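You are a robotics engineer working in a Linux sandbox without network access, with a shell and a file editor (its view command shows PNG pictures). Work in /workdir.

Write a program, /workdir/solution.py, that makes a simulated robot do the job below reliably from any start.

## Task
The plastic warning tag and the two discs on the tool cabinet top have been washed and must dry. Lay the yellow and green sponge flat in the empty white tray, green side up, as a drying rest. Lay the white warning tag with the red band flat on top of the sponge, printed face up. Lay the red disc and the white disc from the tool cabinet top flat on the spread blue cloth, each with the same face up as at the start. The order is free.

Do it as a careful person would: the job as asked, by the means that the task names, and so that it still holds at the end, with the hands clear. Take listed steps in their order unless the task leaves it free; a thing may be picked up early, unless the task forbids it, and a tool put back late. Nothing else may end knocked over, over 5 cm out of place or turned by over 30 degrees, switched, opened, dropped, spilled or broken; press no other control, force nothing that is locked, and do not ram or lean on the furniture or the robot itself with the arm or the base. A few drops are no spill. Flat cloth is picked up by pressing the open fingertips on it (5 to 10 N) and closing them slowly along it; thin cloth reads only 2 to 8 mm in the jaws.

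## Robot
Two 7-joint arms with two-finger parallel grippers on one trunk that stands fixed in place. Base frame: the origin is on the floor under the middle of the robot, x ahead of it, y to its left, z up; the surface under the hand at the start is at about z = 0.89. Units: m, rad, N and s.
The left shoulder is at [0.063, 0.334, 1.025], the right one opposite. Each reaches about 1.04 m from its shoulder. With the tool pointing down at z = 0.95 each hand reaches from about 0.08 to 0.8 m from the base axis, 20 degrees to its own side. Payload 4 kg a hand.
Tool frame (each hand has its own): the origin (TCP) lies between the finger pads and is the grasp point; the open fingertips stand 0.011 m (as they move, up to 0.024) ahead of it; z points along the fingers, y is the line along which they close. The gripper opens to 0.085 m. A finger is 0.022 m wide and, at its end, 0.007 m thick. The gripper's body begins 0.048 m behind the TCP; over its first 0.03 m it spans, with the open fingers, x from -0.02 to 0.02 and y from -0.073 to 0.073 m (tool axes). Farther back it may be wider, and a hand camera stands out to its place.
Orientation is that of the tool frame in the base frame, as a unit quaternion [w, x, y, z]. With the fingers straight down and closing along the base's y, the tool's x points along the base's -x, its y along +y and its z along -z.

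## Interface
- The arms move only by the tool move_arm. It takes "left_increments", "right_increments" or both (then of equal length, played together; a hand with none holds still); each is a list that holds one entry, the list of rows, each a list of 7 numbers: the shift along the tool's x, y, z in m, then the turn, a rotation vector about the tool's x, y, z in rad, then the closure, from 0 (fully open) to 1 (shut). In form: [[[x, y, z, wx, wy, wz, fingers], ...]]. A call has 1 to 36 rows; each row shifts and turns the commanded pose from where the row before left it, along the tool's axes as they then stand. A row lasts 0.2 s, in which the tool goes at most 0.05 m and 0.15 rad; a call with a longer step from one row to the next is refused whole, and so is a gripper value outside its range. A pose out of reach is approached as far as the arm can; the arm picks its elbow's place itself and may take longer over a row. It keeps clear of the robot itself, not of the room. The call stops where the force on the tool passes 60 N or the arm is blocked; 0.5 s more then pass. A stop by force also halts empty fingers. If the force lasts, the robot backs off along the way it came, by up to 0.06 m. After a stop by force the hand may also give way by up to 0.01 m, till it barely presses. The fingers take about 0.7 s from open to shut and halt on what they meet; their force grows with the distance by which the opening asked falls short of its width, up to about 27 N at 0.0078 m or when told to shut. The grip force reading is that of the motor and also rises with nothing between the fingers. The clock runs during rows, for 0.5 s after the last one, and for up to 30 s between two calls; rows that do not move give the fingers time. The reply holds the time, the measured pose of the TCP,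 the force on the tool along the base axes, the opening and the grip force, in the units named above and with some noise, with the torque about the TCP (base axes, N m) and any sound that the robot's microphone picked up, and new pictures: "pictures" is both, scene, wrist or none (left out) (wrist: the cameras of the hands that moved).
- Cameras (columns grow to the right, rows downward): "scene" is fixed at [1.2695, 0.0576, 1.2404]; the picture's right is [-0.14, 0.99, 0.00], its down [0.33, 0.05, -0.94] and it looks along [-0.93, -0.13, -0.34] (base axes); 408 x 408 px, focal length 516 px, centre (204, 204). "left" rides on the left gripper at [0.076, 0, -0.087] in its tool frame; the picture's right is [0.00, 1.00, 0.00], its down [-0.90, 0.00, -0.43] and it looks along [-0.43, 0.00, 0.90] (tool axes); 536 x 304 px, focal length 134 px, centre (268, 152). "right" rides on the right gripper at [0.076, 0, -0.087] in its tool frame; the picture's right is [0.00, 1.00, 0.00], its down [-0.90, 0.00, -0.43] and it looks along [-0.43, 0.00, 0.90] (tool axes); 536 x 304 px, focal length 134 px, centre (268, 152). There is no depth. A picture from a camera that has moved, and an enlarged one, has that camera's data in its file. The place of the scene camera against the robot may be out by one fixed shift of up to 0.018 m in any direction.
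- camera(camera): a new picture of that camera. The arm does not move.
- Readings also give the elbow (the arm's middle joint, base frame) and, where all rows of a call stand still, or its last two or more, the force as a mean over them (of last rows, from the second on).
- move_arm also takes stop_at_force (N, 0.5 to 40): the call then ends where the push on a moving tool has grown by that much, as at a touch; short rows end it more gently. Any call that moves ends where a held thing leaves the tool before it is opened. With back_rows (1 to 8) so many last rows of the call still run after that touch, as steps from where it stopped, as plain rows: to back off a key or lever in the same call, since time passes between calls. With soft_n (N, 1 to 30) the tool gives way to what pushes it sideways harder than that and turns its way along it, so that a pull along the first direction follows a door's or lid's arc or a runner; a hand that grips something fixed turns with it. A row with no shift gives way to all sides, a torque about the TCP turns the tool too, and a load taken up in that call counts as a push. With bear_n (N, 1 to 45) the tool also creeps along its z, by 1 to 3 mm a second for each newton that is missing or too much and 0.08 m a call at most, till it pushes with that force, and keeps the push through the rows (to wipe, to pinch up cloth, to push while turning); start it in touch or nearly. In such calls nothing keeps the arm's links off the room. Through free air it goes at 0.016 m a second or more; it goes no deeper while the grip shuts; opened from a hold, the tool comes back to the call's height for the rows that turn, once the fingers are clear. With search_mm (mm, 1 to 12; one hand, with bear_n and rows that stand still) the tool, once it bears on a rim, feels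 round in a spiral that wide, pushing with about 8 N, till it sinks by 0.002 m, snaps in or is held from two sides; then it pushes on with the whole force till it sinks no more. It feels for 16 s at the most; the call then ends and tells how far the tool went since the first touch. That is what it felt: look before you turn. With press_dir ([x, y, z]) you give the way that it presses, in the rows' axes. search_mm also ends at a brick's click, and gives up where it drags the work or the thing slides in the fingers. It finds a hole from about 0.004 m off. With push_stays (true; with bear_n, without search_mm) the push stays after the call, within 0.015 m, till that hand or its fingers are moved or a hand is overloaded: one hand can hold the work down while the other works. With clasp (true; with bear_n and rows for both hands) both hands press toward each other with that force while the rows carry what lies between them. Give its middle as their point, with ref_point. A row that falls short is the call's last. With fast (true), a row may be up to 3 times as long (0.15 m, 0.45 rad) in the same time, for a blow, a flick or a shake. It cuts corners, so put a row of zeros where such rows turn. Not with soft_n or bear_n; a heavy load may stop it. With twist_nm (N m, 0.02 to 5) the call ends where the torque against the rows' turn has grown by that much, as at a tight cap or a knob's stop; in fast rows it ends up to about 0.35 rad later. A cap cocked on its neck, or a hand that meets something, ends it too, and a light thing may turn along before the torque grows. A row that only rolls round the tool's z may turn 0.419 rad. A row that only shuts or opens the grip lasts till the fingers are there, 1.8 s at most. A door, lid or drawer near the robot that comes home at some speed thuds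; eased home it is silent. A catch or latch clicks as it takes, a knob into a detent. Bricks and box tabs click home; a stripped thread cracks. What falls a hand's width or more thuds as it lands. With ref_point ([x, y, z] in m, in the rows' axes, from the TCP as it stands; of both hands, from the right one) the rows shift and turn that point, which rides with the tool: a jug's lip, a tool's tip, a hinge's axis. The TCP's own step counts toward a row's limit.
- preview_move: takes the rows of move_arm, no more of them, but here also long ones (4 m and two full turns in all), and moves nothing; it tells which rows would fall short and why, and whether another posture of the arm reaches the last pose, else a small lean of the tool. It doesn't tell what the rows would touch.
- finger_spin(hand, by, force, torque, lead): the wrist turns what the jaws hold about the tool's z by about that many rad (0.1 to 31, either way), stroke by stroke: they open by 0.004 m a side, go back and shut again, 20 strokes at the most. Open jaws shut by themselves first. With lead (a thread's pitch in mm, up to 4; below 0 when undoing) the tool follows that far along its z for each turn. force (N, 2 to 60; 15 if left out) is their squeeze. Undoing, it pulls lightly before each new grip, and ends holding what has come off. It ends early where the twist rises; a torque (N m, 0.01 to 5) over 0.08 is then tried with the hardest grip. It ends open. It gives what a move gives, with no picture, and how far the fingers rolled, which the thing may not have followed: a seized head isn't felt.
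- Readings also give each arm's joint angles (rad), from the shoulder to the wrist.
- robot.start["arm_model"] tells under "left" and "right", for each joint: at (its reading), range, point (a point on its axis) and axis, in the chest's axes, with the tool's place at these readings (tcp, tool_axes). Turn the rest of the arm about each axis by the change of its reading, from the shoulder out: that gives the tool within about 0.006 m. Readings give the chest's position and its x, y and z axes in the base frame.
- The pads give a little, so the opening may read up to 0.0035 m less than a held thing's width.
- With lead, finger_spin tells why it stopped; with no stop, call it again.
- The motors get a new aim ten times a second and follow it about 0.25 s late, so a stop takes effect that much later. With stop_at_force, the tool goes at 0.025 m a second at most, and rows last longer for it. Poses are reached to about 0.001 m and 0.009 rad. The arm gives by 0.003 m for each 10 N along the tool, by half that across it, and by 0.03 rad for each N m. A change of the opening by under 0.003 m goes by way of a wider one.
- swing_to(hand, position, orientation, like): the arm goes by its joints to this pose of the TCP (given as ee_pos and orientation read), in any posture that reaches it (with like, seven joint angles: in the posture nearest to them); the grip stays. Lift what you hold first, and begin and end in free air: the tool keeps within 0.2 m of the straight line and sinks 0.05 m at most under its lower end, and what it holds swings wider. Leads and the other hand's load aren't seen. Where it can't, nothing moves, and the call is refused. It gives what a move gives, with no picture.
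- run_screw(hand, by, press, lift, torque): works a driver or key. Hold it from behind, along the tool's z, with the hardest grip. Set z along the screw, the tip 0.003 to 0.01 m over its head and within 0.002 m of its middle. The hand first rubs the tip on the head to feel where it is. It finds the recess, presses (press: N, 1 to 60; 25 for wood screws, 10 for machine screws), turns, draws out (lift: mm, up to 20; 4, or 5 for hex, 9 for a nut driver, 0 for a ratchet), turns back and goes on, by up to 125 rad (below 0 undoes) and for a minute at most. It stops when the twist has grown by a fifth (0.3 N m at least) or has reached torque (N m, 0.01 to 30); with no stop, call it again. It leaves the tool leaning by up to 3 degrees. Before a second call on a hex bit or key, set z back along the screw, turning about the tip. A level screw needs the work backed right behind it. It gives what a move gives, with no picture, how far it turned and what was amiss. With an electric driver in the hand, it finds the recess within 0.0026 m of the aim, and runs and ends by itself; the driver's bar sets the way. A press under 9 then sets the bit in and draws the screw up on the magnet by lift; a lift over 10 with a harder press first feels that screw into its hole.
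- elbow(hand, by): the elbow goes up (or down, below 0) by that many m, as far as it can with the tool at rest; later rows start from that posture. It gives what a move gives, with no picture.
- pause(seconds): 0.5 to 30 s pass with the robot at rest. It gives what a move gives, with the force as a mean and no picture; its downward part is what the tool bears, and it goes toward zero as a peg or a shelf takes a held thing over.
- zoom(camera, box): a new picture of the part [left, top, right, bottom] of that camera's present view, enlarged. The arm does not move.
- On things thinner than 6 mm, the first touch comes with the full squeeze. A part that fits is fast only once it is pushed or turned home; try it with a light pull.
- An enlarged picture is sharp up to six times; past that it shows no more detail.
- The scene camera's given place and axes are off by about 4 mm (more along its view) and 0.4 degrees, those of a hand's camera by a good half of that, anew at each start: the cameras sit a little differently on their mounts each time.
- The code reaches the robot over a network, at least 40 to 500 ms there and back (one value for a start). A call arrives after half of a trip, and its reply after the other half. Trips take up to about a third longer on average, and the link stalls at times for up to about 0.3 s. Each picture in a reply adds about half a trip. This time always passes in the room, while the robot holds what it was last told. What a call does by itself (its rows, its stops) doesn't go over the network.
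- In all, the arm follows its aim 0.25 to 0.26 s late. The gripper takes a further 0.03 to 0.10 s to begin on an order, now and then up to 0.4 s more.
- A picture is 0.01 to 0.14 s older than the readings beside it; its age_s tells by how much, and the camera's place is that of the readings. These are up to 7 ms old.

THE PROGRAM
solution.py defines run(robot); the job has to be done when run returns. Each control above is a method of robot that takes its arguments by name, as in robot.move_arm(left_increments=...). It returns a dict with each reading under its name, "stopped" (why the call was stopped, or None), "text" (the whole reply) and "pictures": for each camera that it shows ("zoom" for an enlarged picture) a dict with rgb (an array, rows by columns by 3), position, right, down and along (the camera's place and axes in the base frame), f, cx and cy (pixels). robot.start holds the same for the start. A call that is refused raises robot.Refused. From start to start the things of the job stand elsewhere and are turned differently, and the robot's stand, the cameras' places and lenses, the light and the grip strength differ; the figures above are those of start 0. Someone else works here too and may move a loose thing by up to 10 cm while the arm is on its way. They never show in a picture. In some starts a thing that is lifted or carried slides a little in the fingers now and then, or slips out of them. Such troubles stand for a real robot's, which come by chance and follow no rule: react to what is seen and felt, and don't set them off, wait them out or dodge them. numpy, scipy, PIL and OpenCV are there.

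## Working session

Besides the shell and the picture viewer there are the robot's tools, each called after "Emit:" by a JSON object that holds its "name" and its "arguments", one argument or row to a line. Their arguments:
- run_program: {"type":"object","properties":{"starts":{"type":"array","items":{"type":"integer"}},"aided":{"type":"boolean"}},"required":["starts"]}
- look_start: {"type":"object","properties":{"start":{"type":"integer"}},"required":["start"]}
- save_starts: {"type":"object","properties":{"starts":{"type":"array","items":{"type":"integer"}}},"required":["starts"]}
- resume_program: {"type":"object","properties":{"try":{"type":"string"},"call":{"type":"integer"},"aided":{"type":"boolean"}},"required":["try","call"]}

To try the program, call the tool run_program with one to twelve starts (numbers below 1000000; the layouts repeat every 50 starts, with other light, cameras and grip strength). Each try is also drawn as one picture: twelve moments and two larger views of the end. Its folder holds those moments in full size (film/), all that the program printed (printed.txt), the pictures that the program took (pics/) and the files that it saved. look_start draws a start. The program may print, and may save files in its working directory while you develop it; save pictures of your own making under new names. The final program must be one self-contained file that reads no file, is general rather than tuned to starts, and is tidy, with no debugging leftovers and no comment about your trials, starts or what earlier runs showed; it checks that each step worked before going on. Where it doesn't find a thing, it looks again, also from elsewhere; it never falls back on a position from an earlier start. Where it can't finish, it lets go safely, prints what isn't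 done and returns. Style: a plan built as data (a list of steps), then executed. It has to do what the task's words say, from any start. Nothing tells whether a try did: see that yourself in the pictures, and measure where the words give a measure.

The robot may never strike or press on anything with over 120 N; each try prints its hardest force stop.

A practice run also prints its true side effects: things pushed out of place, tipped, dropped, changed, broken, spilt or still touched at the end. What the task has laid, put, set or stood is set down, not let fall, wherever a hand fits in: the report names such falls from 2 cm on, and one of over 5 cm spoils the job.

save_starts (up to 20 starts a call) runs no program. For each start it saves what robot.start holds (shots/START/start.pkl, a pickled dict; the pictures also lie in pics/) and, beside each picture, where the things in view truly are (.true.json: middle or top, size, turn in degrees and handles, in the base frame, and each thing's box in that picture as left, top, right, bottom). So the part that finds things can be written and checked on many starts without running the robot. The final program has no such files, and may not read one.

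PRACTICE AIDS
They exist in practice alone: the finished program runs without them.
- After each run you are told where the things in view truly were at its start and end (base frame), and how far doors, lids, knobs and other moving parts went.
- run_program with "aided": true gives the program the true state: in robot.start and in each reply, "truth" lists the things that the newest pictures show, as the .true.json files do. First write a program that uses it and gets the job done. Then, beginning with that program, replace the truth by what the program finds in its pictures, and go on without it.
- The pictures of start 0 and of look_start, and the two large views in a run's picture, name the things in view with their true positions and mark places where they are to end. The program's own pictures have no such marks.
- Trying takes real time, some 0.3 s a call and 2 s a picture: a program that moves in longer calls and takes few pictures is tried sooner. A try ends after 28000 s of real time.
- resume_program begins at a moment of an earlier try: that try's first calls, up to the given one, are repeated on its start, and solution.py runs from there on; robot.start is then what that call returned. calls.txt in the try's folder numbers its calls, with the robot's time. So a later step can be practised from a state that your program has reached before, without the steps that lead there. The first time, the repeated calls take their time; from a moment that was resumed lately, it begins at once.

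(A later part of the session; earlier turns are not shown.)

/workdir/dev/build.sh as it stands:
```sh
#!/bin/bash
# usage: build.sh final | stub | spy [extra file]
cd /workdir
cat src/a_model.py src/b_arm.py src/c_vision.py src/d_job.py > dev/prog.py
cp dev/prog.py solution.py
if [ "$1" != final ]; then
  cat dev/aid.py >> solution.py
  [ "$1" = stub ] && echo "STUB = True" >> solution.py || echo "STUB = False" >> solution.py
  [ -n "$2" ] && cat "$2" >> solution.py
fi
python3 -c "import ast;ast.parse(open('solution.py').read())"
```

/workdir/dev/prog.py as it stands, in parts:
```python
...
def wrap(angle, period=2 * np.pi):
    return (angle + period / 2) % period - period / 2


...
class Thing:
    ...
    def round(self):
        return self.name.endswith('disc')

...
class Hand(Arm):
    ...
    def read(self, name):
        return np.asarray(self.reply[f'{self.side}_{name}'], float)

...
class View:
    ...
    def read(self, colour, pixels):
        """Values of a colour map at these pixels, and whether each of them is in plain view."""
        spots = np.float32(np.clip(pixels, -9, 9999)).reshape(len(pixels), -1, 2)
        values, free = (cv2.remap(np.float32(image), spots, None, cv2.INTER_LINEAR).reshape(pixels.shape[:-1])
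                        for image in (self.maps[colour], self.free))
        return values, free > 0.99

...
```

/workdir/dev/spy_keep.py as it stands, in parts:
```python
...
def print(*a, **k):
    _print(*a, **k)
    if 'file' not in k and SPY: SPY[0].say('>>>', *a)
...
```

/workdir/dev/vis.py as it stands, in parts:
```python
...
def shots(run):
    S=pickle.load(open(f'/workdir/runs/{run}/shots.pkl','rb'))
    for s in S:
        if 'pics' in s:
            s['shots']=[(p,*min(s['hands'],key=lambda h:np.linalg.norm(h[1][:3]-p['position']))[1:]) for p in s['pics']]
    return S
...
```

Emit:
{"name": "run_program", "arguments": {
  "starts": [50,79,82,101,155,206,258,310,362,414,466,517],
  "aided": true
}}

```text
start 50: the program ran to its end; ended at 269 s after 126 calls; force stops 0; side effects: none; picture: runs/018_start50/film.png
truly, at the start (base frame, m): sponge middle [0.592, -0.001, 0.906]; white stock tray top [0.46, -0.03, 0.893], turned 90.0 degrees; warning tag middle [0.784, 0.096, 0.891], turned 5.0 degrees; red disc middle [0.615, 0.082, 0.892], turned -161.0 degrees; microfibre cloth middle [0.673, -0.218, 0.893]; white disc middle [0.684, 0.06, 0.892], turned 55.0 degrees; spray bottle trigger middle [0.42, 0.269, 1.07], turned to -0.0 degrees (shut 0.0, open 20.0); spray bottle middle [0.43, 0.24, 1.002], turned -70.0 degrees; stock tray middle [0.46, -0.03, 0.905], turned 90.0 degrees
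truly, at the end (base frame, m): sponge middle [0.462, -0.031, 0.91]; white stock tray top [0.46, -0.03, 0.893], turned 90.0 degrees; warning tag middle [0.463, -0.031, 0.927], turned 90.0 degrees; red disc middle [0.709, -0.217, 0.898], turned -160.0 degrees; microfibre cloth middle [0.673, -0.219, 0.893]; white disc middle [0.713, -0.15, 0.898], turned 52.0 degrees; spray bottle middle [0.43, 0.24, 1.002], turned -70.0 degrees; stock tray middle [0.46, -0.03, 0.905], turned 90.0 degrees
truly, parts that move: spray bottle trigger turns from 0 (shut) to 20 (open) degrees: -0 at the start, -0 to -0 on the way, -0 at the end; top tool cabinet drawer slides from 0 (shut) to 415 (open) mm: 0 at the start, 0 to 0 on the way, 0 at the end; parts scale tare button slides from 0 (shut) to 2 (open) mm: -0 at the start, -0 to -0 on the way, -0 at the end; emergency stop button slides from 0 (shut) to 8 (open) mm: 0 at the start, 0 to 0 on the way, 0 at the end
setback: the left hand stopped in row 4 (left hand): the held thing left the tool; the commanded pose is now the measured one
done: the red disc flat on the cloth
done: the white disc flat on the cloth
done: the sponge flat in the tray, green side up
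done: the tag flat on the sponge, printed face up

start 79: the program ran to its end; ended at 210 s after 110 calls; force stops 0; side effects: none; picture: runs/018_start79/film.png
truly, at the start (base frame, m): sponge middle [0.781, 0.204, 0.906]; white stock tray top [0.46, -0.08, 0.893], turned 90.0 degrees; warning tag middle [0.755, 0.081, 0.891], turned 86.0 degrees; red disc middle [0.606, -0.08, 0.892], turned -116.0 degrees; microfibre cloth middle [0.674, -0.268, 0.893]; white disc middle [0.766, -0.01, 0.892], turned 171.0 degrees; stock tray middle [0.46, -0.08, 0.905], turned 90.0 degrees; spray bottle trigger middle [0.419, 0.219, 1.07], turned to -0.0 degrees (shut 0.0, open 20.0); spray bottle middle [0.43, 0.19, 1.002], turned -70.0 degrees
truly, at the end (base frame, m): sponge middle [0.459, -0.075, 0.91]; white stock tray top [0.46, -0.081, 0.893], turned 90.0 degrees; warning tag middle [0.457, -0.073, 0.927], turned 89.0 degrees; red disc middle [0.709, -0.27, 0.898], turned -118.0 degrees; microfibre cloth middle [0.674, -0.268, 0.893]; white disc middle [0.712, -0.2, 0.898], turned 169.0 degrees; spray bottle trigger middle [0.419, 0.219, 1.07], turned to -0.0 degrees (shut 0.0, open 20.0); spray bottle middle [0.43, 0.19, 1.002], turned -70.0 degrees; stock tray middle [0.46, -0.081, 0.905], turned 90.0 degrees
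truly, parts that move: spray bottle trigger turns from 0 (shut) to 20 (open) degrees: -0 at the start, -0 to -0 on the way, -0 at the end; top tool cabinet drawer slides from 0 (shut) to 415 (open) mm: 0 at the start, 0 to 0 on the way, 0 at the end; second tool cabinet drawer slides from 0 (shut) to 415 (open) mm: 0 at the start, 0 to 0 on the way, 0 at the end
done: the red disc flat on the cloth
done: the white disc flat on the cloth
done: the sponge flat in the tray, green side up
done: the tag flat on the sponge, printed face up

start 82: the program ran to its end; ended at 210 s after 105 calls; force stops 0; side effects: none; picture: runs/018_start82/film.png
truly, at the start (base frame, m): sponge middle [0.626, -0.187, 0.906]; white stock tray top [0.79, 0.03, 0.893], turned -90.0 degrees; warning tag middle [0.506, -0.214, 0.891], turned -28.0 degrees; red disc middle [0.595, -0.061, 0.892], turned -91.0 degrees; microfibre cloth middle [0.577, 0.218, 0.893]; white disc middle [0.445, 0.016, 0.892], turned -179.0 degrees; top tool cabinet drawer middle [0.547, 0.03, 0.776], slid to 0.0 (shut 0.0, open 0.415)
truly, at the end (base frame, m): sponge middle [0.781, -0.014, 0.91]; white stock tray top [0.791, 0.035, 0.893], turned -90.0 degrees; warning tag middle [0.778, -0.017, 0.927], turned -89.0 degrees; red disc middle [0.541, 0.221, 0.898], turned -93.0 degrees; microfibre cloth middle [0.577, 0.218, 0.893]; white disc middle [0.542, 0.147, 0.898], turned 179.0 degrees; spray bottle trigger middle [0.83, -0.269, 1.07], turned to -0.0 degrees (shut 0.0, open 20.0); spray bottle middle [0.82, -0.24, 1.002], turned 110.0 degrees; stock tray middle [0.791, 0.035, 0.905], turned -90.0 degrees; top tool cabinet drawer middle [0.547, 0.03, 0.776], slid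 to 0.0 (shut 0.0, open 0.415)
truly, parts that move: top tool cabinet drawer slides from 0 (shut) to 415 (open) mm: 0 at the start, 0 to 0 on the way, 0 at the end; spray bottle trigger turns from 0 (shut) to 20 (open) degrees: -0 at the start, -0 to -0 on the way, -0 at the end; second tool cabinet drawer slides from 0 (shut) to 415 (open) mm: 0 at the start, 0 to 0 on the way, 0 at the end; parts scale tare button slides from 0 (shut) to 2 (open) mm: -0 at the start, -0 to -0 on the way, -0 at the end; third tool cabinet drawer slides from 0 (shut) to 415 (open) mm: 0 at the start, 0 to 0 on the way, 0 at the end
done: the red disc flat on the cloth
done: the white disc flat on the cloth
done: the sponge flat in the tray, green side up
done: the tag flat on the sponge, printed face up

start 101: the program ran to its end; ended at 236 s after 103 calls; force stops 0; side effects: none; picture: runs/018_start101/film.png
truly, at the start (base frame, m): sponge middle [0.463, 0.068, 0.906]; white stock tray top [0.378, -0.171, 0.893], turned 86.0 degrees; warning tag middle [0.683, 0.122, 0.891], turned 26.0 degrees; red disc middle [0.588, -0.034, 0.892], turned -28.0 degrees; microfibre cloth middle [0.623, -0.268, 0.893]; white disc middle [0.653, 0.038, 0.892], turned -86.0 degrees; spray bottle trigger middle [0.37, 0.219, 1.07], turned to -0.0 degrees (shut 0.0, open 20.0); spray bottle middle [0.38, 0.19, 1.002], turned -70.0 degrees; stock tray middle [0.378, -0.171, 0.905], turned 86.0 degrees
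truly, at the end (base frame, m): sponge middle [0.379, -0.17, 0.91]; white stock tray top [0.378, -0.171, 0.893], turned 86.0 degrees; warning tag middle [0.378, -0.17, 0.927], turned 86.0 degrees; red disc middle [0.622, -0.272, 0.898], turned -30.0 degrees; microfibre cloth middle [0.623, -0.268, 0.893]; white disc middle [0.661, -0.2, 0.898], turned -88.0 degrees; spray bottle trigger middle [0.37, 0.219, 1.07], turned to -0.0 degrees (shut 0.0, open 20.0); spray bottle middle [0.38, 0.19, 1.002], turned -70.0 degrees; stock tray middle [0.378, -0.171, 0.905], turned 86.0 degrees; top tool cabinet drawer middle [0.653, -0.08, 0.776], slid to 0.0 (shut 0.0, open 0.415)
truly, parts that move: spray bottle trigger turns from 0 (shut) to 20 (open) degrees: -0 at the start, -0 to -0 on the way, -0 at the end; top tool cabinet drawer slides from 0 (shut) to 415 (open) mm: 0 at the start, 0 to 0 on the way, 0 at the end; second tool cabinet drawer slides from 0 (shut) to 415 (open) mm: 0 at the start, 0 to 0 on the way, 0 at the end
done: the red disc flat on the cloth
done: the white disc flat on the cloth
done: the sponge flat in the tray, green side up
done: the tag flat on the sponge, printed face up

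start 155: the program ran to its end; ended at 236 s after 109 calls; force stops 0; side effects: none; picture: runs/018_start155/film.png
truly, at the start (base frame, m): sponge middle [0.588, 0.244, 0.906]; white stock tray top [0.41, 0.02, 0.893], turned 90.0 degrees; warning tag middle [0.73, 0.287, 0.891], turned 22.0 degrees; red disc middle [0.68, 0.061, 0.892], turned 36.0 degrees; microfibre cloth middle [0.623, -0.168, 0.893]; white disc middle [0.752, 0.071, 0.892], turned -34.0 degrees; spray bottle trigger middle [0.37, 0.319, 1.07], turned to -0.0 degrees (shut 0.0, open 20.0); spray bottle middle [0.38, 0.29, 1.002], turned -70.0 degrees; stock tray middle [0.41, 0.02, 0.905], turned 90.0 degrees; top tool cabinet drawer middle [0.653, 0.02, 0.776], slid to 0.0 (shut 0.0, open 0.415)
truly, at the end (base frame, m): sponge middle [0.41, 0.02, 0.91]; white stock tray top [0.41, 0.02, 0.893], turned 90.0 degrees; warning tag middle [0.409, 0.02, 0.927], turned 90.0 degrees; red disc middle [0.658, -0.169, 0.898], turned 35.0 degrees; microfibre cloth middle [0.623, -0.169, 0.893]; white disc middle [0.659, -0.099, 0.898], turned -67.0 degrees; spray bottle trigger middle [0.37, 0.319, 1.07], turned to -0.0 degrees (shut 0.0, open 20.0); spray bottle middle [0.38, 0.29, 1.002], turned -70.0 degrees; stock tray middle [0.41, 0.02, 0.905], turned 90.0 degrees
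truly, parts that move: spray bottle trigger turns from 0 (shut) to 20 (open) degrees: -0 at the start, -0 to -0 on the way, -0 at the end; top tool cabinet drawer slides from 0 (shut) to 415 (open) mm: 0 at the start, 0 to 0 on the way, 0 at the end; emergency stop button slides from 0 (shut) to 8 (open) mm: 0 at the start, 0 to 0 on the way, 0 at the end; second tool cabinet drawer slides from 0 (shut) to 415 (open) mm: 0 at the start, 0 to 0 on the way, 0 at the end; third tool cabinet drawer slides from 0 (shut) to 415 (open) mm: 0 at the start, 0 to 0 on the way, 0 at the end; parts scale tare button slides from 0 (shut) to 2 (open) mm: -0 at the start, -0 to -0 on the way, -0 at the end; main switch turns from 0 (shut) to 90 (open) degrees: 90 at the start, 90 to 90 on the way, 90 at the end
done: the red disc flat on the cloth
done: the white disc flat on the cloth
done: the sponge flat in the tray, green side up
done: the tag flat on the sponge, printed face up

start 206: the program ran to its end; ended at 193 s after 104 calls; force stops 0; side effects: none; picture: runs/018_start206/film.png
truly, at the start (base frame, m): sponge middle [0.635, 0.284, 0.906]; white stock tray top [0.396, -0.169, 0.893], turned -85.0 degrees; warning tag middle [0.688, 0.138, 0.891], turned -52.0 degrees; red disc middle [0.541, 0.059, 0.892], turned -4.0 degrees; microfibre cloth middle [0.623, -0.218, 0.893]; white disc middle [0.688, 0.015, 0.892], turned 68.0 degrees; stock tray middle [0.396, -0.169, 0.905], turned -85.0 degrees; spray bottle trigger middle [0.37, 0.269, 1.07], turned to -0.0 degrees (shut 0.0, open 20.0); spray bottle middle [0.38, 0.24, 1.002], turned -70.0 degrees; top tool cabinet drawer middle [0.653, -0.03, 0.776], slid to 0.0 (shut 0.0,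 open 0.415)
truly, at the end (base frame, m): sponge middle [0.395, -0.172, 0.91]; white stock tray top [0.396, -0.174, 0.893], turned -85.0 degrees; warning tag middle [0.394, -0.168, 0.927], turned -86.0 degrees; red disc middle [0.657, -0.213, 0.898], turned -5.0 degrees; microfibre cloth middle [0.623, -0.218, 0.893]; white disc middle [0.663, -0.144, 0.898], turned 66.0 degrees; spray bottle trigger middle [0.37, 0.269, 1.07], turned to -0.0 degrees (shut 0.0, open 20.0); spray bottle middle [0.38, 0.24, 1.002], turned -70.0 degrees; stock tray middle [0.396, -0.174, 0.905], turned -85.0 degrees
truly, parts that move: spray bottle trigger turns from 0 (shut) to 20 (open) degrees: -0 at the start, -0 to -0 on the way, -0 at the end; top tool cabinet drawer slides from 0 (shut) to 415 (open) mm: 0 at the start, 0 to 0 on the way, 0 at the end; second tool cabinet drawer slides from 0 (shut) to 415 (open) mm: 0 at the start, 0 to 0 on the way, 0 at the end; third tool cabinet drawer slides from 0 (shut) to 415 (open) mm: 0 at the start, 0 to 0 on the way, 0 at the end
done: the red disc flat on the cloth
done: the white disc flat on the cloth
done: the sponge flat in the tray, green side up
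done: the tag flat on the sponge, printed face up

start 258: the program ran to its end; ended at 222 s after 119 calls; force stops 0; side effects: none; picture: runs/018_start258/film.png
truly, at the start (base frame, m): sponge middle [0.518, 0.284, 0.907]; white stock tray top [0.41, -0.03, 0.893], turned 90.0 degrees; warning tag middle [0.696, 0.096, 0.891], turned 90.0 degrees; red disc middle [0.6, 0.045, 0.892], turned 159.0 degrees; microfibre cloth middle [0.624, -0.218, 0.893]; white disc middle [0.756, -0.046, 0.892], turned 94.0 degrees; spray bottle trigger middle [0.369, 0.269, 1.07], turned to -0.0 degrees (shut 0.0, open 20.0); spray bottle middle [0.38, 0.24, 1.002], turned -70.0 degrees; stock tray middle [0.41, -0.03, 0.905], turned 90.0 degrees
truly, at the end (base frame, m): sponge middle [0.407, -0.034, 0.91]; white stock tray top [0.41, -0.035, 0.893], turned 90.0 degrees; warning tag middle [0.411, -0.031, 0.927], turned 89.0 degrees; red disc middle [0.659, -0.222, 0.898], turned 157.0 degrees; microfibre cloth middle [0.624, -0.218, 0.893]; white disc middle [0.663, -0.153, 0.898], turned 94.0 degrees; spray bottle trigger middle [0.369, 0.269, 1.07], turned to -0.0 degrees (shut 0.0, open 20.0); spray bottle middle [0.38, 0.24, 1.002], turned -70.0 degrees; stock tray middle [0.41, -0.035, 0.905], turned 90.0 degrees
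truly, parts that move: spray bottle trigger turns from 0 (shut) to 20 (open) degrees: -0 at the start, -0 to -0 on the way, -0 at the end; top tool cabinet drawer slides from 0 (shut) to 415 (open) mm: 0 at the start, 0 to 0 on the way, 0 at the end; second tool cabinet drawer slides from 0 (shut) to 415 (open) mm: 0 at the start, 0 to 0 on the way, 0 at the end; emergency stop button slides from 0 (shut) to 8 (open) mm: 0 at the start, 0 to 0 on the way, 0 at the end
setback: the left hand stopped in row 6 (left hand): the held thing left the tool; the commanded pose is now the measured one
done: the red disc flat on the cloth
done: the white disc flat on the cloth
done: the sponge flat in the tray, green side up
done: the tag flat on the sponge, printed face up

start 310: the program ran to its end; ended at 234 s after 118 calls; force stops 0; side effects: none; picture: runs/018_start310/film.png
truly, at the start (base frame, m): sponge middle [0.733, 0.191, 0.906]; white stock tray top [0.417, -0.207, 0.893], turned 91.0 degrees; warning tag middle [0.693, 0.051, 0.891], turned -11.0 degrees; red disc middle [0.592, -0.044, 0.892], turned 14.0 degrees; microfibre cloth middle [0.673, -0.268, 0.893]; white disc middle [0.712, -0.098, 0.892], turned 78.0 degrees; spray bottle trigger middle [0.42, 0.219, 1.07], turned to -0.0 degrees (shut 0.0, open 20.0); spray bottle middle [0.43, 0.19, 1.002], turned -70.0 degrees; stock tray middle [0.417, -0.207, 0.905], turned 91.0 degrees; top tool cabinet drawer middle [0.703, -0.08, 0.776], slid to 0.0 (shut 0.0, open 0.415)
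truly, at the end (base frame, m): sponge middle [0.414, -0.208, 0.91]; white stock tray top [0.417, -0.21, 0.893], turned 91.0 degrees; warning tag middle [0.42, -0.206, 0.927], turned 90.0 degrees; red disc middle [0.671, -0.268, 0.898], turned 13.0 degrees; microfibre cloth middle [0.674, -0.269, 0.893]; white disc middle [0.673, -0.199, 0.898], turned 76.0 degrees; spray bottle trigger middle [0.42, 0.219, 1.07], turned to -0.0 degrees (shut 0.0, open 20.0); spray bottle middle [0.43, 0.19, 1.002], turned -70.0 degrees; stock tray middle [0.417, -0.21, 0.905], turned 91.0 degrees
truly, parts that move: spray bottle trigger turns from 0 (shut) to 20 (open) degrees: -0 at the start, -0 to -0 on the way, -0 at the end; top tool cabinet drawer slides from 0 (shut) to 415 (open) mm: 0 at the start, 0 to 0 on the way, 0 at the end
setback: the red disc is not where it was
done: the red disc flat on the cloth
done: the white disc flat on the cloth
done: the sponge flat in the tray, green side up
done: the tag flat on the sponge, printed face up

start 362: the program ran to its end; ended at 208 s after 115 calls; force stops 0; side effects: none; picture: runs/018_start362/film.png
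truly, at the start (base frame, m): sponge middle [0.549, 0.174, 0.906]; white stock tray top [0.401, -0.012, 0.893], turned 93.0 degrees; warning tag middle [0.661, 0.05, 0.891], turned -115.0 degrees; red disc middle [0.526, -0.005, 0.892], turned -150.0 degrees; microfibre cloth middle [0.623, -0.268, 0.893]; white disc middle [0.693, -0.032, 0.892], turned 174.0 degrees; spray bottle trigger middle [0.37, 0.219, 1.07], turned to -0.0 degrees (shut 0.0, open 20.0); spray bottle middle [0.38, 0.19, 1.002], turned -70.0 degrees; stock tray middle [0.401, -0.012, 0.905], turned 93.0 degrees
truly, at the end (base frame, m): sponge middle [0.403, -0.008, 0.91]; white stock tray top [0.4, -0.006, 0.893], turned 93.0 degrees; warning tag middle [0.404, -0.013, 0.927], turned -87.0 degrees; red disc middle [0.622, -0.308, 0.898], turned -157.0 degrees; microfibre cloth middle [0.623, -0.268, 0.893]; white disc middle [0.692, -0.275, 0.898], turned 171.0 degrees; spray bottle trigger middle [0.37, 0.219, 1.07], turned to -0.0 degrees (shut 0.0, open 20.0); spray bottle middle [0.38, 0.19, 1.002], turned -70.0 degrees; stock tray middle [0.4, -0.006, 0.905], turned 93.0 degrees; top tool cabinet drawer middle [0.653, -0.08, 0.776], slid to 0.0 (shut 0.0, open 0.415)
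truly, parts that move: spray bottle trigger turns from 0 (shut) to 20 (open) degrees: -0 at the start, -0 to -0 on the way, -0 at the end; top tool cabinet drawer slides from 0 (shut) to 415 (open) mm: 0 at the start, 0 to 0 on the way, 0 at the end; parts scale tare button slides from 0 (shut) to 2 (open) mm: -0 at the start, -0 to -0 on the way, -0 at the end
setback: the red disc is not where it was
done: the red disc flat on the cloth
done: the white disc flat on the cloth
done: the sponge flat in the tray, green side up
done: the tag flat on the sponge, printed face up

start 414: the program ran to its end; ended at 191 s after 109 calls; force stops 0; side effects: none; picture: runs/018_start414/film.png
truly, at the start (base frame, m): sponge middle [0.76, 0.061, 0.906]; white stock tray top [0.46, -0.03, 0.893], turned 90.0 degrees; warning tag middle [0.734, 0.197, 0.891], turned -165.0 degrees; red disc middle [0.626, 0.017, 0.892], turned -95.0 degrees; microfibre cloth middle [0.674, -0.218, 0.893]; white disc middle [0.699, -0.027, 0.892], turned -59.0 degrees; spray bottle trigger middle [0.419, 0.269, 1.07], turned to -0.0 degrees (shut 0.0, open 20.0); spray bottle middle [0.43, 0.24, 1.002], turned -70.0 degrees; stock tray middle [0.46, -0.03, 0.905], turned 90.0 degrees
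truly, at the end (base frame, m): sponge middle [0.458, -0.028, 0.91]; white stock tray top [0.459, -0.028, 0.893], turned 90.0 degrees; warning tag middle [0.465, -0.029, 0.927], turned -90.0 degrees; red disc middle [0.708, -0.219, 0.898], turned -68.0 degrees; microfibre cloth middle [0.674, -0.218, 0.893]; white disc middle [0.71, -0.15, 0.898], turned -64.0 degrees; spray bottle trigger middle [0.419, 0.269, 1.07], turned to -0.0 degrees (shut 0.0, open 20.0); spray bottle middle [0.43, 0.24, 1.002], turned -70.0 degrees; stock tray middle [0.459, -0.028, 0.905], turned 90.0 degrees
truly, parts that move: spray bottle trigger turns from 0 (shut) to 20 (open) degrees: -0 at the start, -0 to -0 on the way, -0 at the end; top tool cabinet drawer slides from 0 (shut) to 415 (open) mm: 0 at the start, 0 to 0 on the way, 0 at the end; second tool cabinet drawer slides from 0 (shut) to 415 (open) mm: 0 at the start, 0 to 0 on the way, 0 at the end
done: the red disc flat on the cloth
done: the white disc flat on the cloth
done: the sponge flat in the tray, green side up
done: the tag flat on the sponge, printed face up

start 466: the program ran to its end; ended at 236 s after 122 calls; force stops 0; side effects: none; picture: runs/018_start466/film.png
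truly, at the start (base frame, m): sponge middle [0.504, 0.178, 0.906]; white stock tray top [0.372, -0.081, 0.893], turned -87.0 degrees; warning tag middle [0.703, 0.033, 0.891], turned -86.0 degrees; red disc middle [0.528, -0.058, 0.892], turned 36.0 degrees; microfibre cloth middle [0.624, -0.268, 0.893]; white disc middle [0.714, -0.055, 0.892], turned 9.0 degrees; spray bottle trigger middle [0.369, 0.219, 1.07], turned to -0.0 degrees (shut 0.0, open 20.0); spray bottle middle [0.38, 0.19, 1.002], turned -70.0 degrees; stock tray middle [0.372, -0.081, 0.905], turned -87.0 degrees; top tool cabinet drawer middle [0.653, -0.08, 0.776], slid to 0.0 (shut 0.0, open 0.415)
truly, at the end (base frame, m): sponge middle [0.375, -0.084, 0.91]; white stock tray top [0.372, -0.082, 0.893], turned -87.0 degrees; warning tag middle [0.374, -0.083, 0.927], turned -86.0 degrees; red disc middle [0.621, -0.268, 0.898], turned 32.0 degrees; microfibre cloth middle [0.624, -0.268, 0.893]; white disc middle [0.692, -0.27, 0.898], turned 7.0 degrees; spray bottle trigger middle [0.369, 0.219, 1.07], turned to -0.0 degrees (shut 0.0, open 20.0); spray bottle middle [0.38, 0.19, 1.002], turned -70.0 degrees; stock tray middle [0.372, -0.082, 0.905], turned -87.0 degrees; top tool cabinet drawer middle [0.653, -0.08, 0.776], slid to 0.0 (shut 0.0, open 0.415)
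truly, parts that move: spray bottle trigger turns from 0 (shut) to 20 (open) degrees: -0 at the start, -0 to -0 on the way, -0 at the end; top tool cabinet drawer slides from 0 (shut) to 415 (open) mm: 0 at the start, 0 to 0 on the way, 0 at the end; second tool cabinet drawer slides from 0 (shut) to 415 (open) mm: 0 at the start, 0 to 0 on the way, 0 at the end
setback: the right hand stopped in row 9 (right hand): the held thing left the tool; the commanded pose is now the measured one
done: the red disc flat on the cloth
done: the white disc flat on the cloth
done: the sponge flat in the tray, green side up
done: the tag flat on the sponge, printed face up

start 517: the program ran to its end; ended at 176 s after 104 calls; force stops 0; side effects: none; picture: runs/018_start517/film.png
truly, at the start (base frame, m): sponge middle [0.525, 0.137, 0.906]; white stock tray top [0.379, -0.039, 0.893], turned 95.0 degrees; warning tag middle [0.651, 0.145, 0.891], turned -81.0 degrees; red disc middle [0.565, -0.004, 0.892], turned 90.0 degrees; microfibre cloth middle [0.624, -0.268, 0.893]; white disc middle [0.721, 0.065, 0.892], turned 100.0 degrees; spray bottle trigger middle [0.369, 0.219, 1.07], turned to -0.0 degrees (shut 0.0, open 20.0); spray bottle middle [0.38, 0.19, 1.002], turned -70.0 degrees; stock tray middle [0.379, -0.039, 0.905], turned 95.0 degrees; top tool cabinet drawer middle [0.653, -0.08, 0.776], slid to 0.0 (shut 0.0, open 0.415)
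truly, at the end (base frame, m): sponge middle [0.382, -0.043, 0.91]; white stock tray top [0.379, -0.044, 0.893], turned 95.0 degrees; warning tag middle [0.381, -0.039, 0.927], turned -85.0 degrees; red disc middle [0.657, -0.264, 0.898], turned 90.0 degrees; microfibre cloth middle [0.624, -0.268, 0.893]; white disc middle [0.662, -0.2, 0.898], turned 97.0 degrees; spray bottle trigger middle [0.369, 0.219, 1.07], turned to -0.0 degrees (shut 0.0, open 20.0); spray bottle middle [0.38, 0.19, 1.002], turned -70.0 degrees; stock tray middle [0.379, -0.044, 0.905], turned 95.0 degrees; top tool cabinet drawer middle [0.653, -0.08, 0.776], slid to 0.0 (shut 0.0, open 0.415)
truly, parts that move: spray bottle trigger turns from 0 (shut) to 20 (open) degrees: -0 at the start, -0 to -0 on the way, -0 at the end; top tool cabinet drawer slides from 0 (shut) to 415 (open) mm: 0 at the start, 0 to 0 on the way, 0 at the end; second tool cabinet drawer slides from 0 (shut) to 415 (open) mm: 0 at the start, 0 to 0 on the way, 0 at the end
done: the red disc flat on the cloth
done: the white disc flat on the cloth
done: the sponge flat in the tray, green side up
done: the tag flat on the sponge, printed face up
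```

```bash
cd /workdir; python3 dev/replay.py '018_*' 2>&1 | tail -14; cat dev/drops.py; cat > dev/final.py <<'EOF'
exec(open('/workdir/dev/vis.py').read())
for r in sorted(glob.glob('/workdir/runs/'+sys.argv[1]+'_*')):
    S=shots(r.split('/')[-1]); T=S[-1]['truth']
    tl={n:round(float(np.degrees(T[n][2][0]))) for n in ('red disc','white disc','tag') if n in T}
    d=(np.array(T['tag'][0])-T['sponge'][0])[:2]*1e3
    print(r[-12:],tl,'tag-sponge',d.round(), 'dyaw', round(float(np.degrees(wrap(T['tag'][1]-T['sponge'][1],np.pi)))))
EOF
python3 dev/final.py '01[578]'
```

```text
018_start101 22 40s #1bot[ 8 -6  0]10t0/0
018_start155 23 24s
018_start206 22 17s #17unseen-tag
018_start258 25 18s
018_start310 26 21s #16unseen-spo #17unseen-spo
018_start362 25 17s #1bot[ 6 -4  0]10t0/0 #20unseen-tag
018_start414 24 15s #19unseen-tag
018_start466 25 16s #1bot[ 6 -4  0]10t0/0 #15unseen-spo #16unseen-spo #20unseen-tag
018_start50 26 37s
018_start517 22 15s #1bot[ 4 -6  0]10t0/0 #17unseen-tag
018_start79 24 26s #15unseen-spo
018_start82 22 14s #17unseen-tag

# ---- development only: lets things go at awkward places to exercise the recovery
RANGES = {'red disc': [(-.012, .012), (.012, .033)], 'white disc': [(-.018, .015)], 'sponge': [(-.035, 0.), (0., .04)], 'tag': [(-.04, 0.), (0., .05)]}
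DROPS = {}
_play = Hand.play
def play(self, poses, opening=None, **options):
    job = self.robot.job
    if not DROPS:
        rng = np.random.default_rng(int(abs(self.robot.start['left_ee_pos'][0]) * 1e4 + abs(self.robot.start['right_ee_pos'][1]) * 1e6))
        DROPS.update({n: [rng.uniform(*r) for r in rs] for n, rs in RANGES.items()})
    if self.load and DROPS[self.load.name] and not options and len(poses) > 3:
        area = job.things['cloth' if self.load.name.endswith('disc') else 'tray']; want = DROPS[self.load.name][0]
        m = lambda p: area.margin(self.load.at(p).base)
        last = self.pose
        if m(last) < want:
            for k, p in enumerate(poses):
                if m(p) > want:
                    cut = last + (p - last) * (want - m(last)) / (m(p) - m(last))
                    DROPS[self.load.name].pop(0)
                    _play(self, [*poses[:k], cut, cut, cut], opening)
                    _play(self, [cut] * 3, min(self.opening + .024, FULL_OPENING))
                    raise Setback(f'FORCED DROP of the {self.load.name} at margin {want:.3f}')
                last = p
    return _play(self, poses, opening, **options)
Hand.play = play
/015_start15 {'red disc': 0, 'white disc': 0, 'tag': 0} tag-sponge [1. 4.] dyaw -1
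/015_start18 {'red disc': 0, 'white disc': 0, 'tag': 0} tag-sponge [-2.  1.] dyaw -1
/015_start19 {'red disc': 0, 'white disc': 0, 'tag': 0} tag-sponge [ 0. -4.] dyaw 0
/015_start20 {'red disc': 0, 'white disc': 0, 'tag': 0} tag-sponge [0. 2.] dyaw -1
/015_start21 {'red disc': 0, 'white disc': 0, 'tag': 0} tag-sponge [0. 1.] dyaw 0
/015_start22 {'red disc': 0, 'white disc': 1, 'tag': 0} tag-sponge [-1.  3.] dyaw 0
/015_start23 {'red disc': 0, 'white disc': 0, 'tag': 0} tag-sponge [-1.  3.] dyaw -1
s/015_start4 {'red disc': 0, 'white disc': 0, 'tag': 0} tag-sponge [1. 4.] dyaw 0
/017_start24 {'red disc': 0, 'white disc': 0, 'tag': 0} tag-sponge [-2.  0.] dyaw 0
/017_start25 {'red disc': 0, 'white disc': 0, 'tag': 0} tag-sponge [-2.  0.] dyaw 0
/017_start26 {'red disc': 0, 'white disc': 0, 'tag': 0} tag-sponge [ 1. -5.] dyaw 0
/017_start27 {'red disc': 0, 'white disc': 0, 'tag': 0} tag-sponge [-2.  0.] dyaw 0
/017_start30 {'red disc': 0, 'white disc': 0, 'tag': 0} tag-sponge [-1.  1.] dyaw 0
/017_start31 {'red disc': 0, 'white disc': 0, 'tag': 0} tag-sponge [-1. -3.] dyaw 0
/017_start33 {'red disc': 0, 'white disc': 0, 'tag': 0} tag-sponge [ 0. -2.] dyaw -1
/017_start34 {'red disc': 0, 'white disc': 0, 'tag': 0} tag-sponge [ 2. -4.] dyaw 0
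/017_start35 {'red disc': 0, 'white disc': 0, 'tag': 0} tag-sponge [0. 2.] dyaw -1
/017_start36 {'red disc': 0, 'white disc': 0, 'tag': 0} tag-sponge [ 0. -1.] dyaw 3
/017_start37 {'red disc': 0, 'white disc': 0, 'tag': 0} tag-sponge [ 4. -1.] dyaw -1
018_start101 {'red disc': 0, 'white disc': 0, 'tag': 0} tag-sponge [-1.  0.] dyaw 0
018_start155 {'red disc': 0, 'white disc': 0, 'tag': 0} tag-sponge [-1.  0.] dyaw -1
018_start206 {'red disc': 0, 'white disc': 0, 'tag': 0} tag-sponge [-1.  4.] dyaw -1
018_start258 {'red disc': 0, 'white disc': 0, 'tag': 0} tag-sponge [4. 3.] dyaw -1
018_start310 {'red disc': 0, 'white disc': 0, 'tag': 0} tag-sponge [6. 2.] dyaw 0
018_start362 {'red disc': 0, 'white disc': 0, 'tag': 0} tag-sponge [ 1. -5.] dyaw -1
018_start414 {'red disc': 0, 'white disc': 0, 'tag': 0} tag-sponge [ 7. -1.] dyaw 0
018_start466 {'red disc': 0, 'white disc': 0, 'tag': 0} tag-sponge [-1.  1.] dyaw 0
/018_start50 {'red disc': 0, 'white disc': 0, 'tag': 0} tag-sponge [1. 0.] dyaw 1
018_start517 {'red disc': 0, 'white disc': 0, 'tag': 0} tag-sponge [-1.  4.] dyaw 0
/018_start79 {'red disc': 0, 'white disc': 0, 'tag': 0} tag-sponge [-2.  2.] dyaw 0
/018_start82 {'red disc': 0, 'white disc': 0, 'tag': 0} tag-sponge [-3. -3.] dyaw 0
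```

```bash
cd /workdir && dev/build.sh spy dev/drops.py
```

```text
(no output)
```

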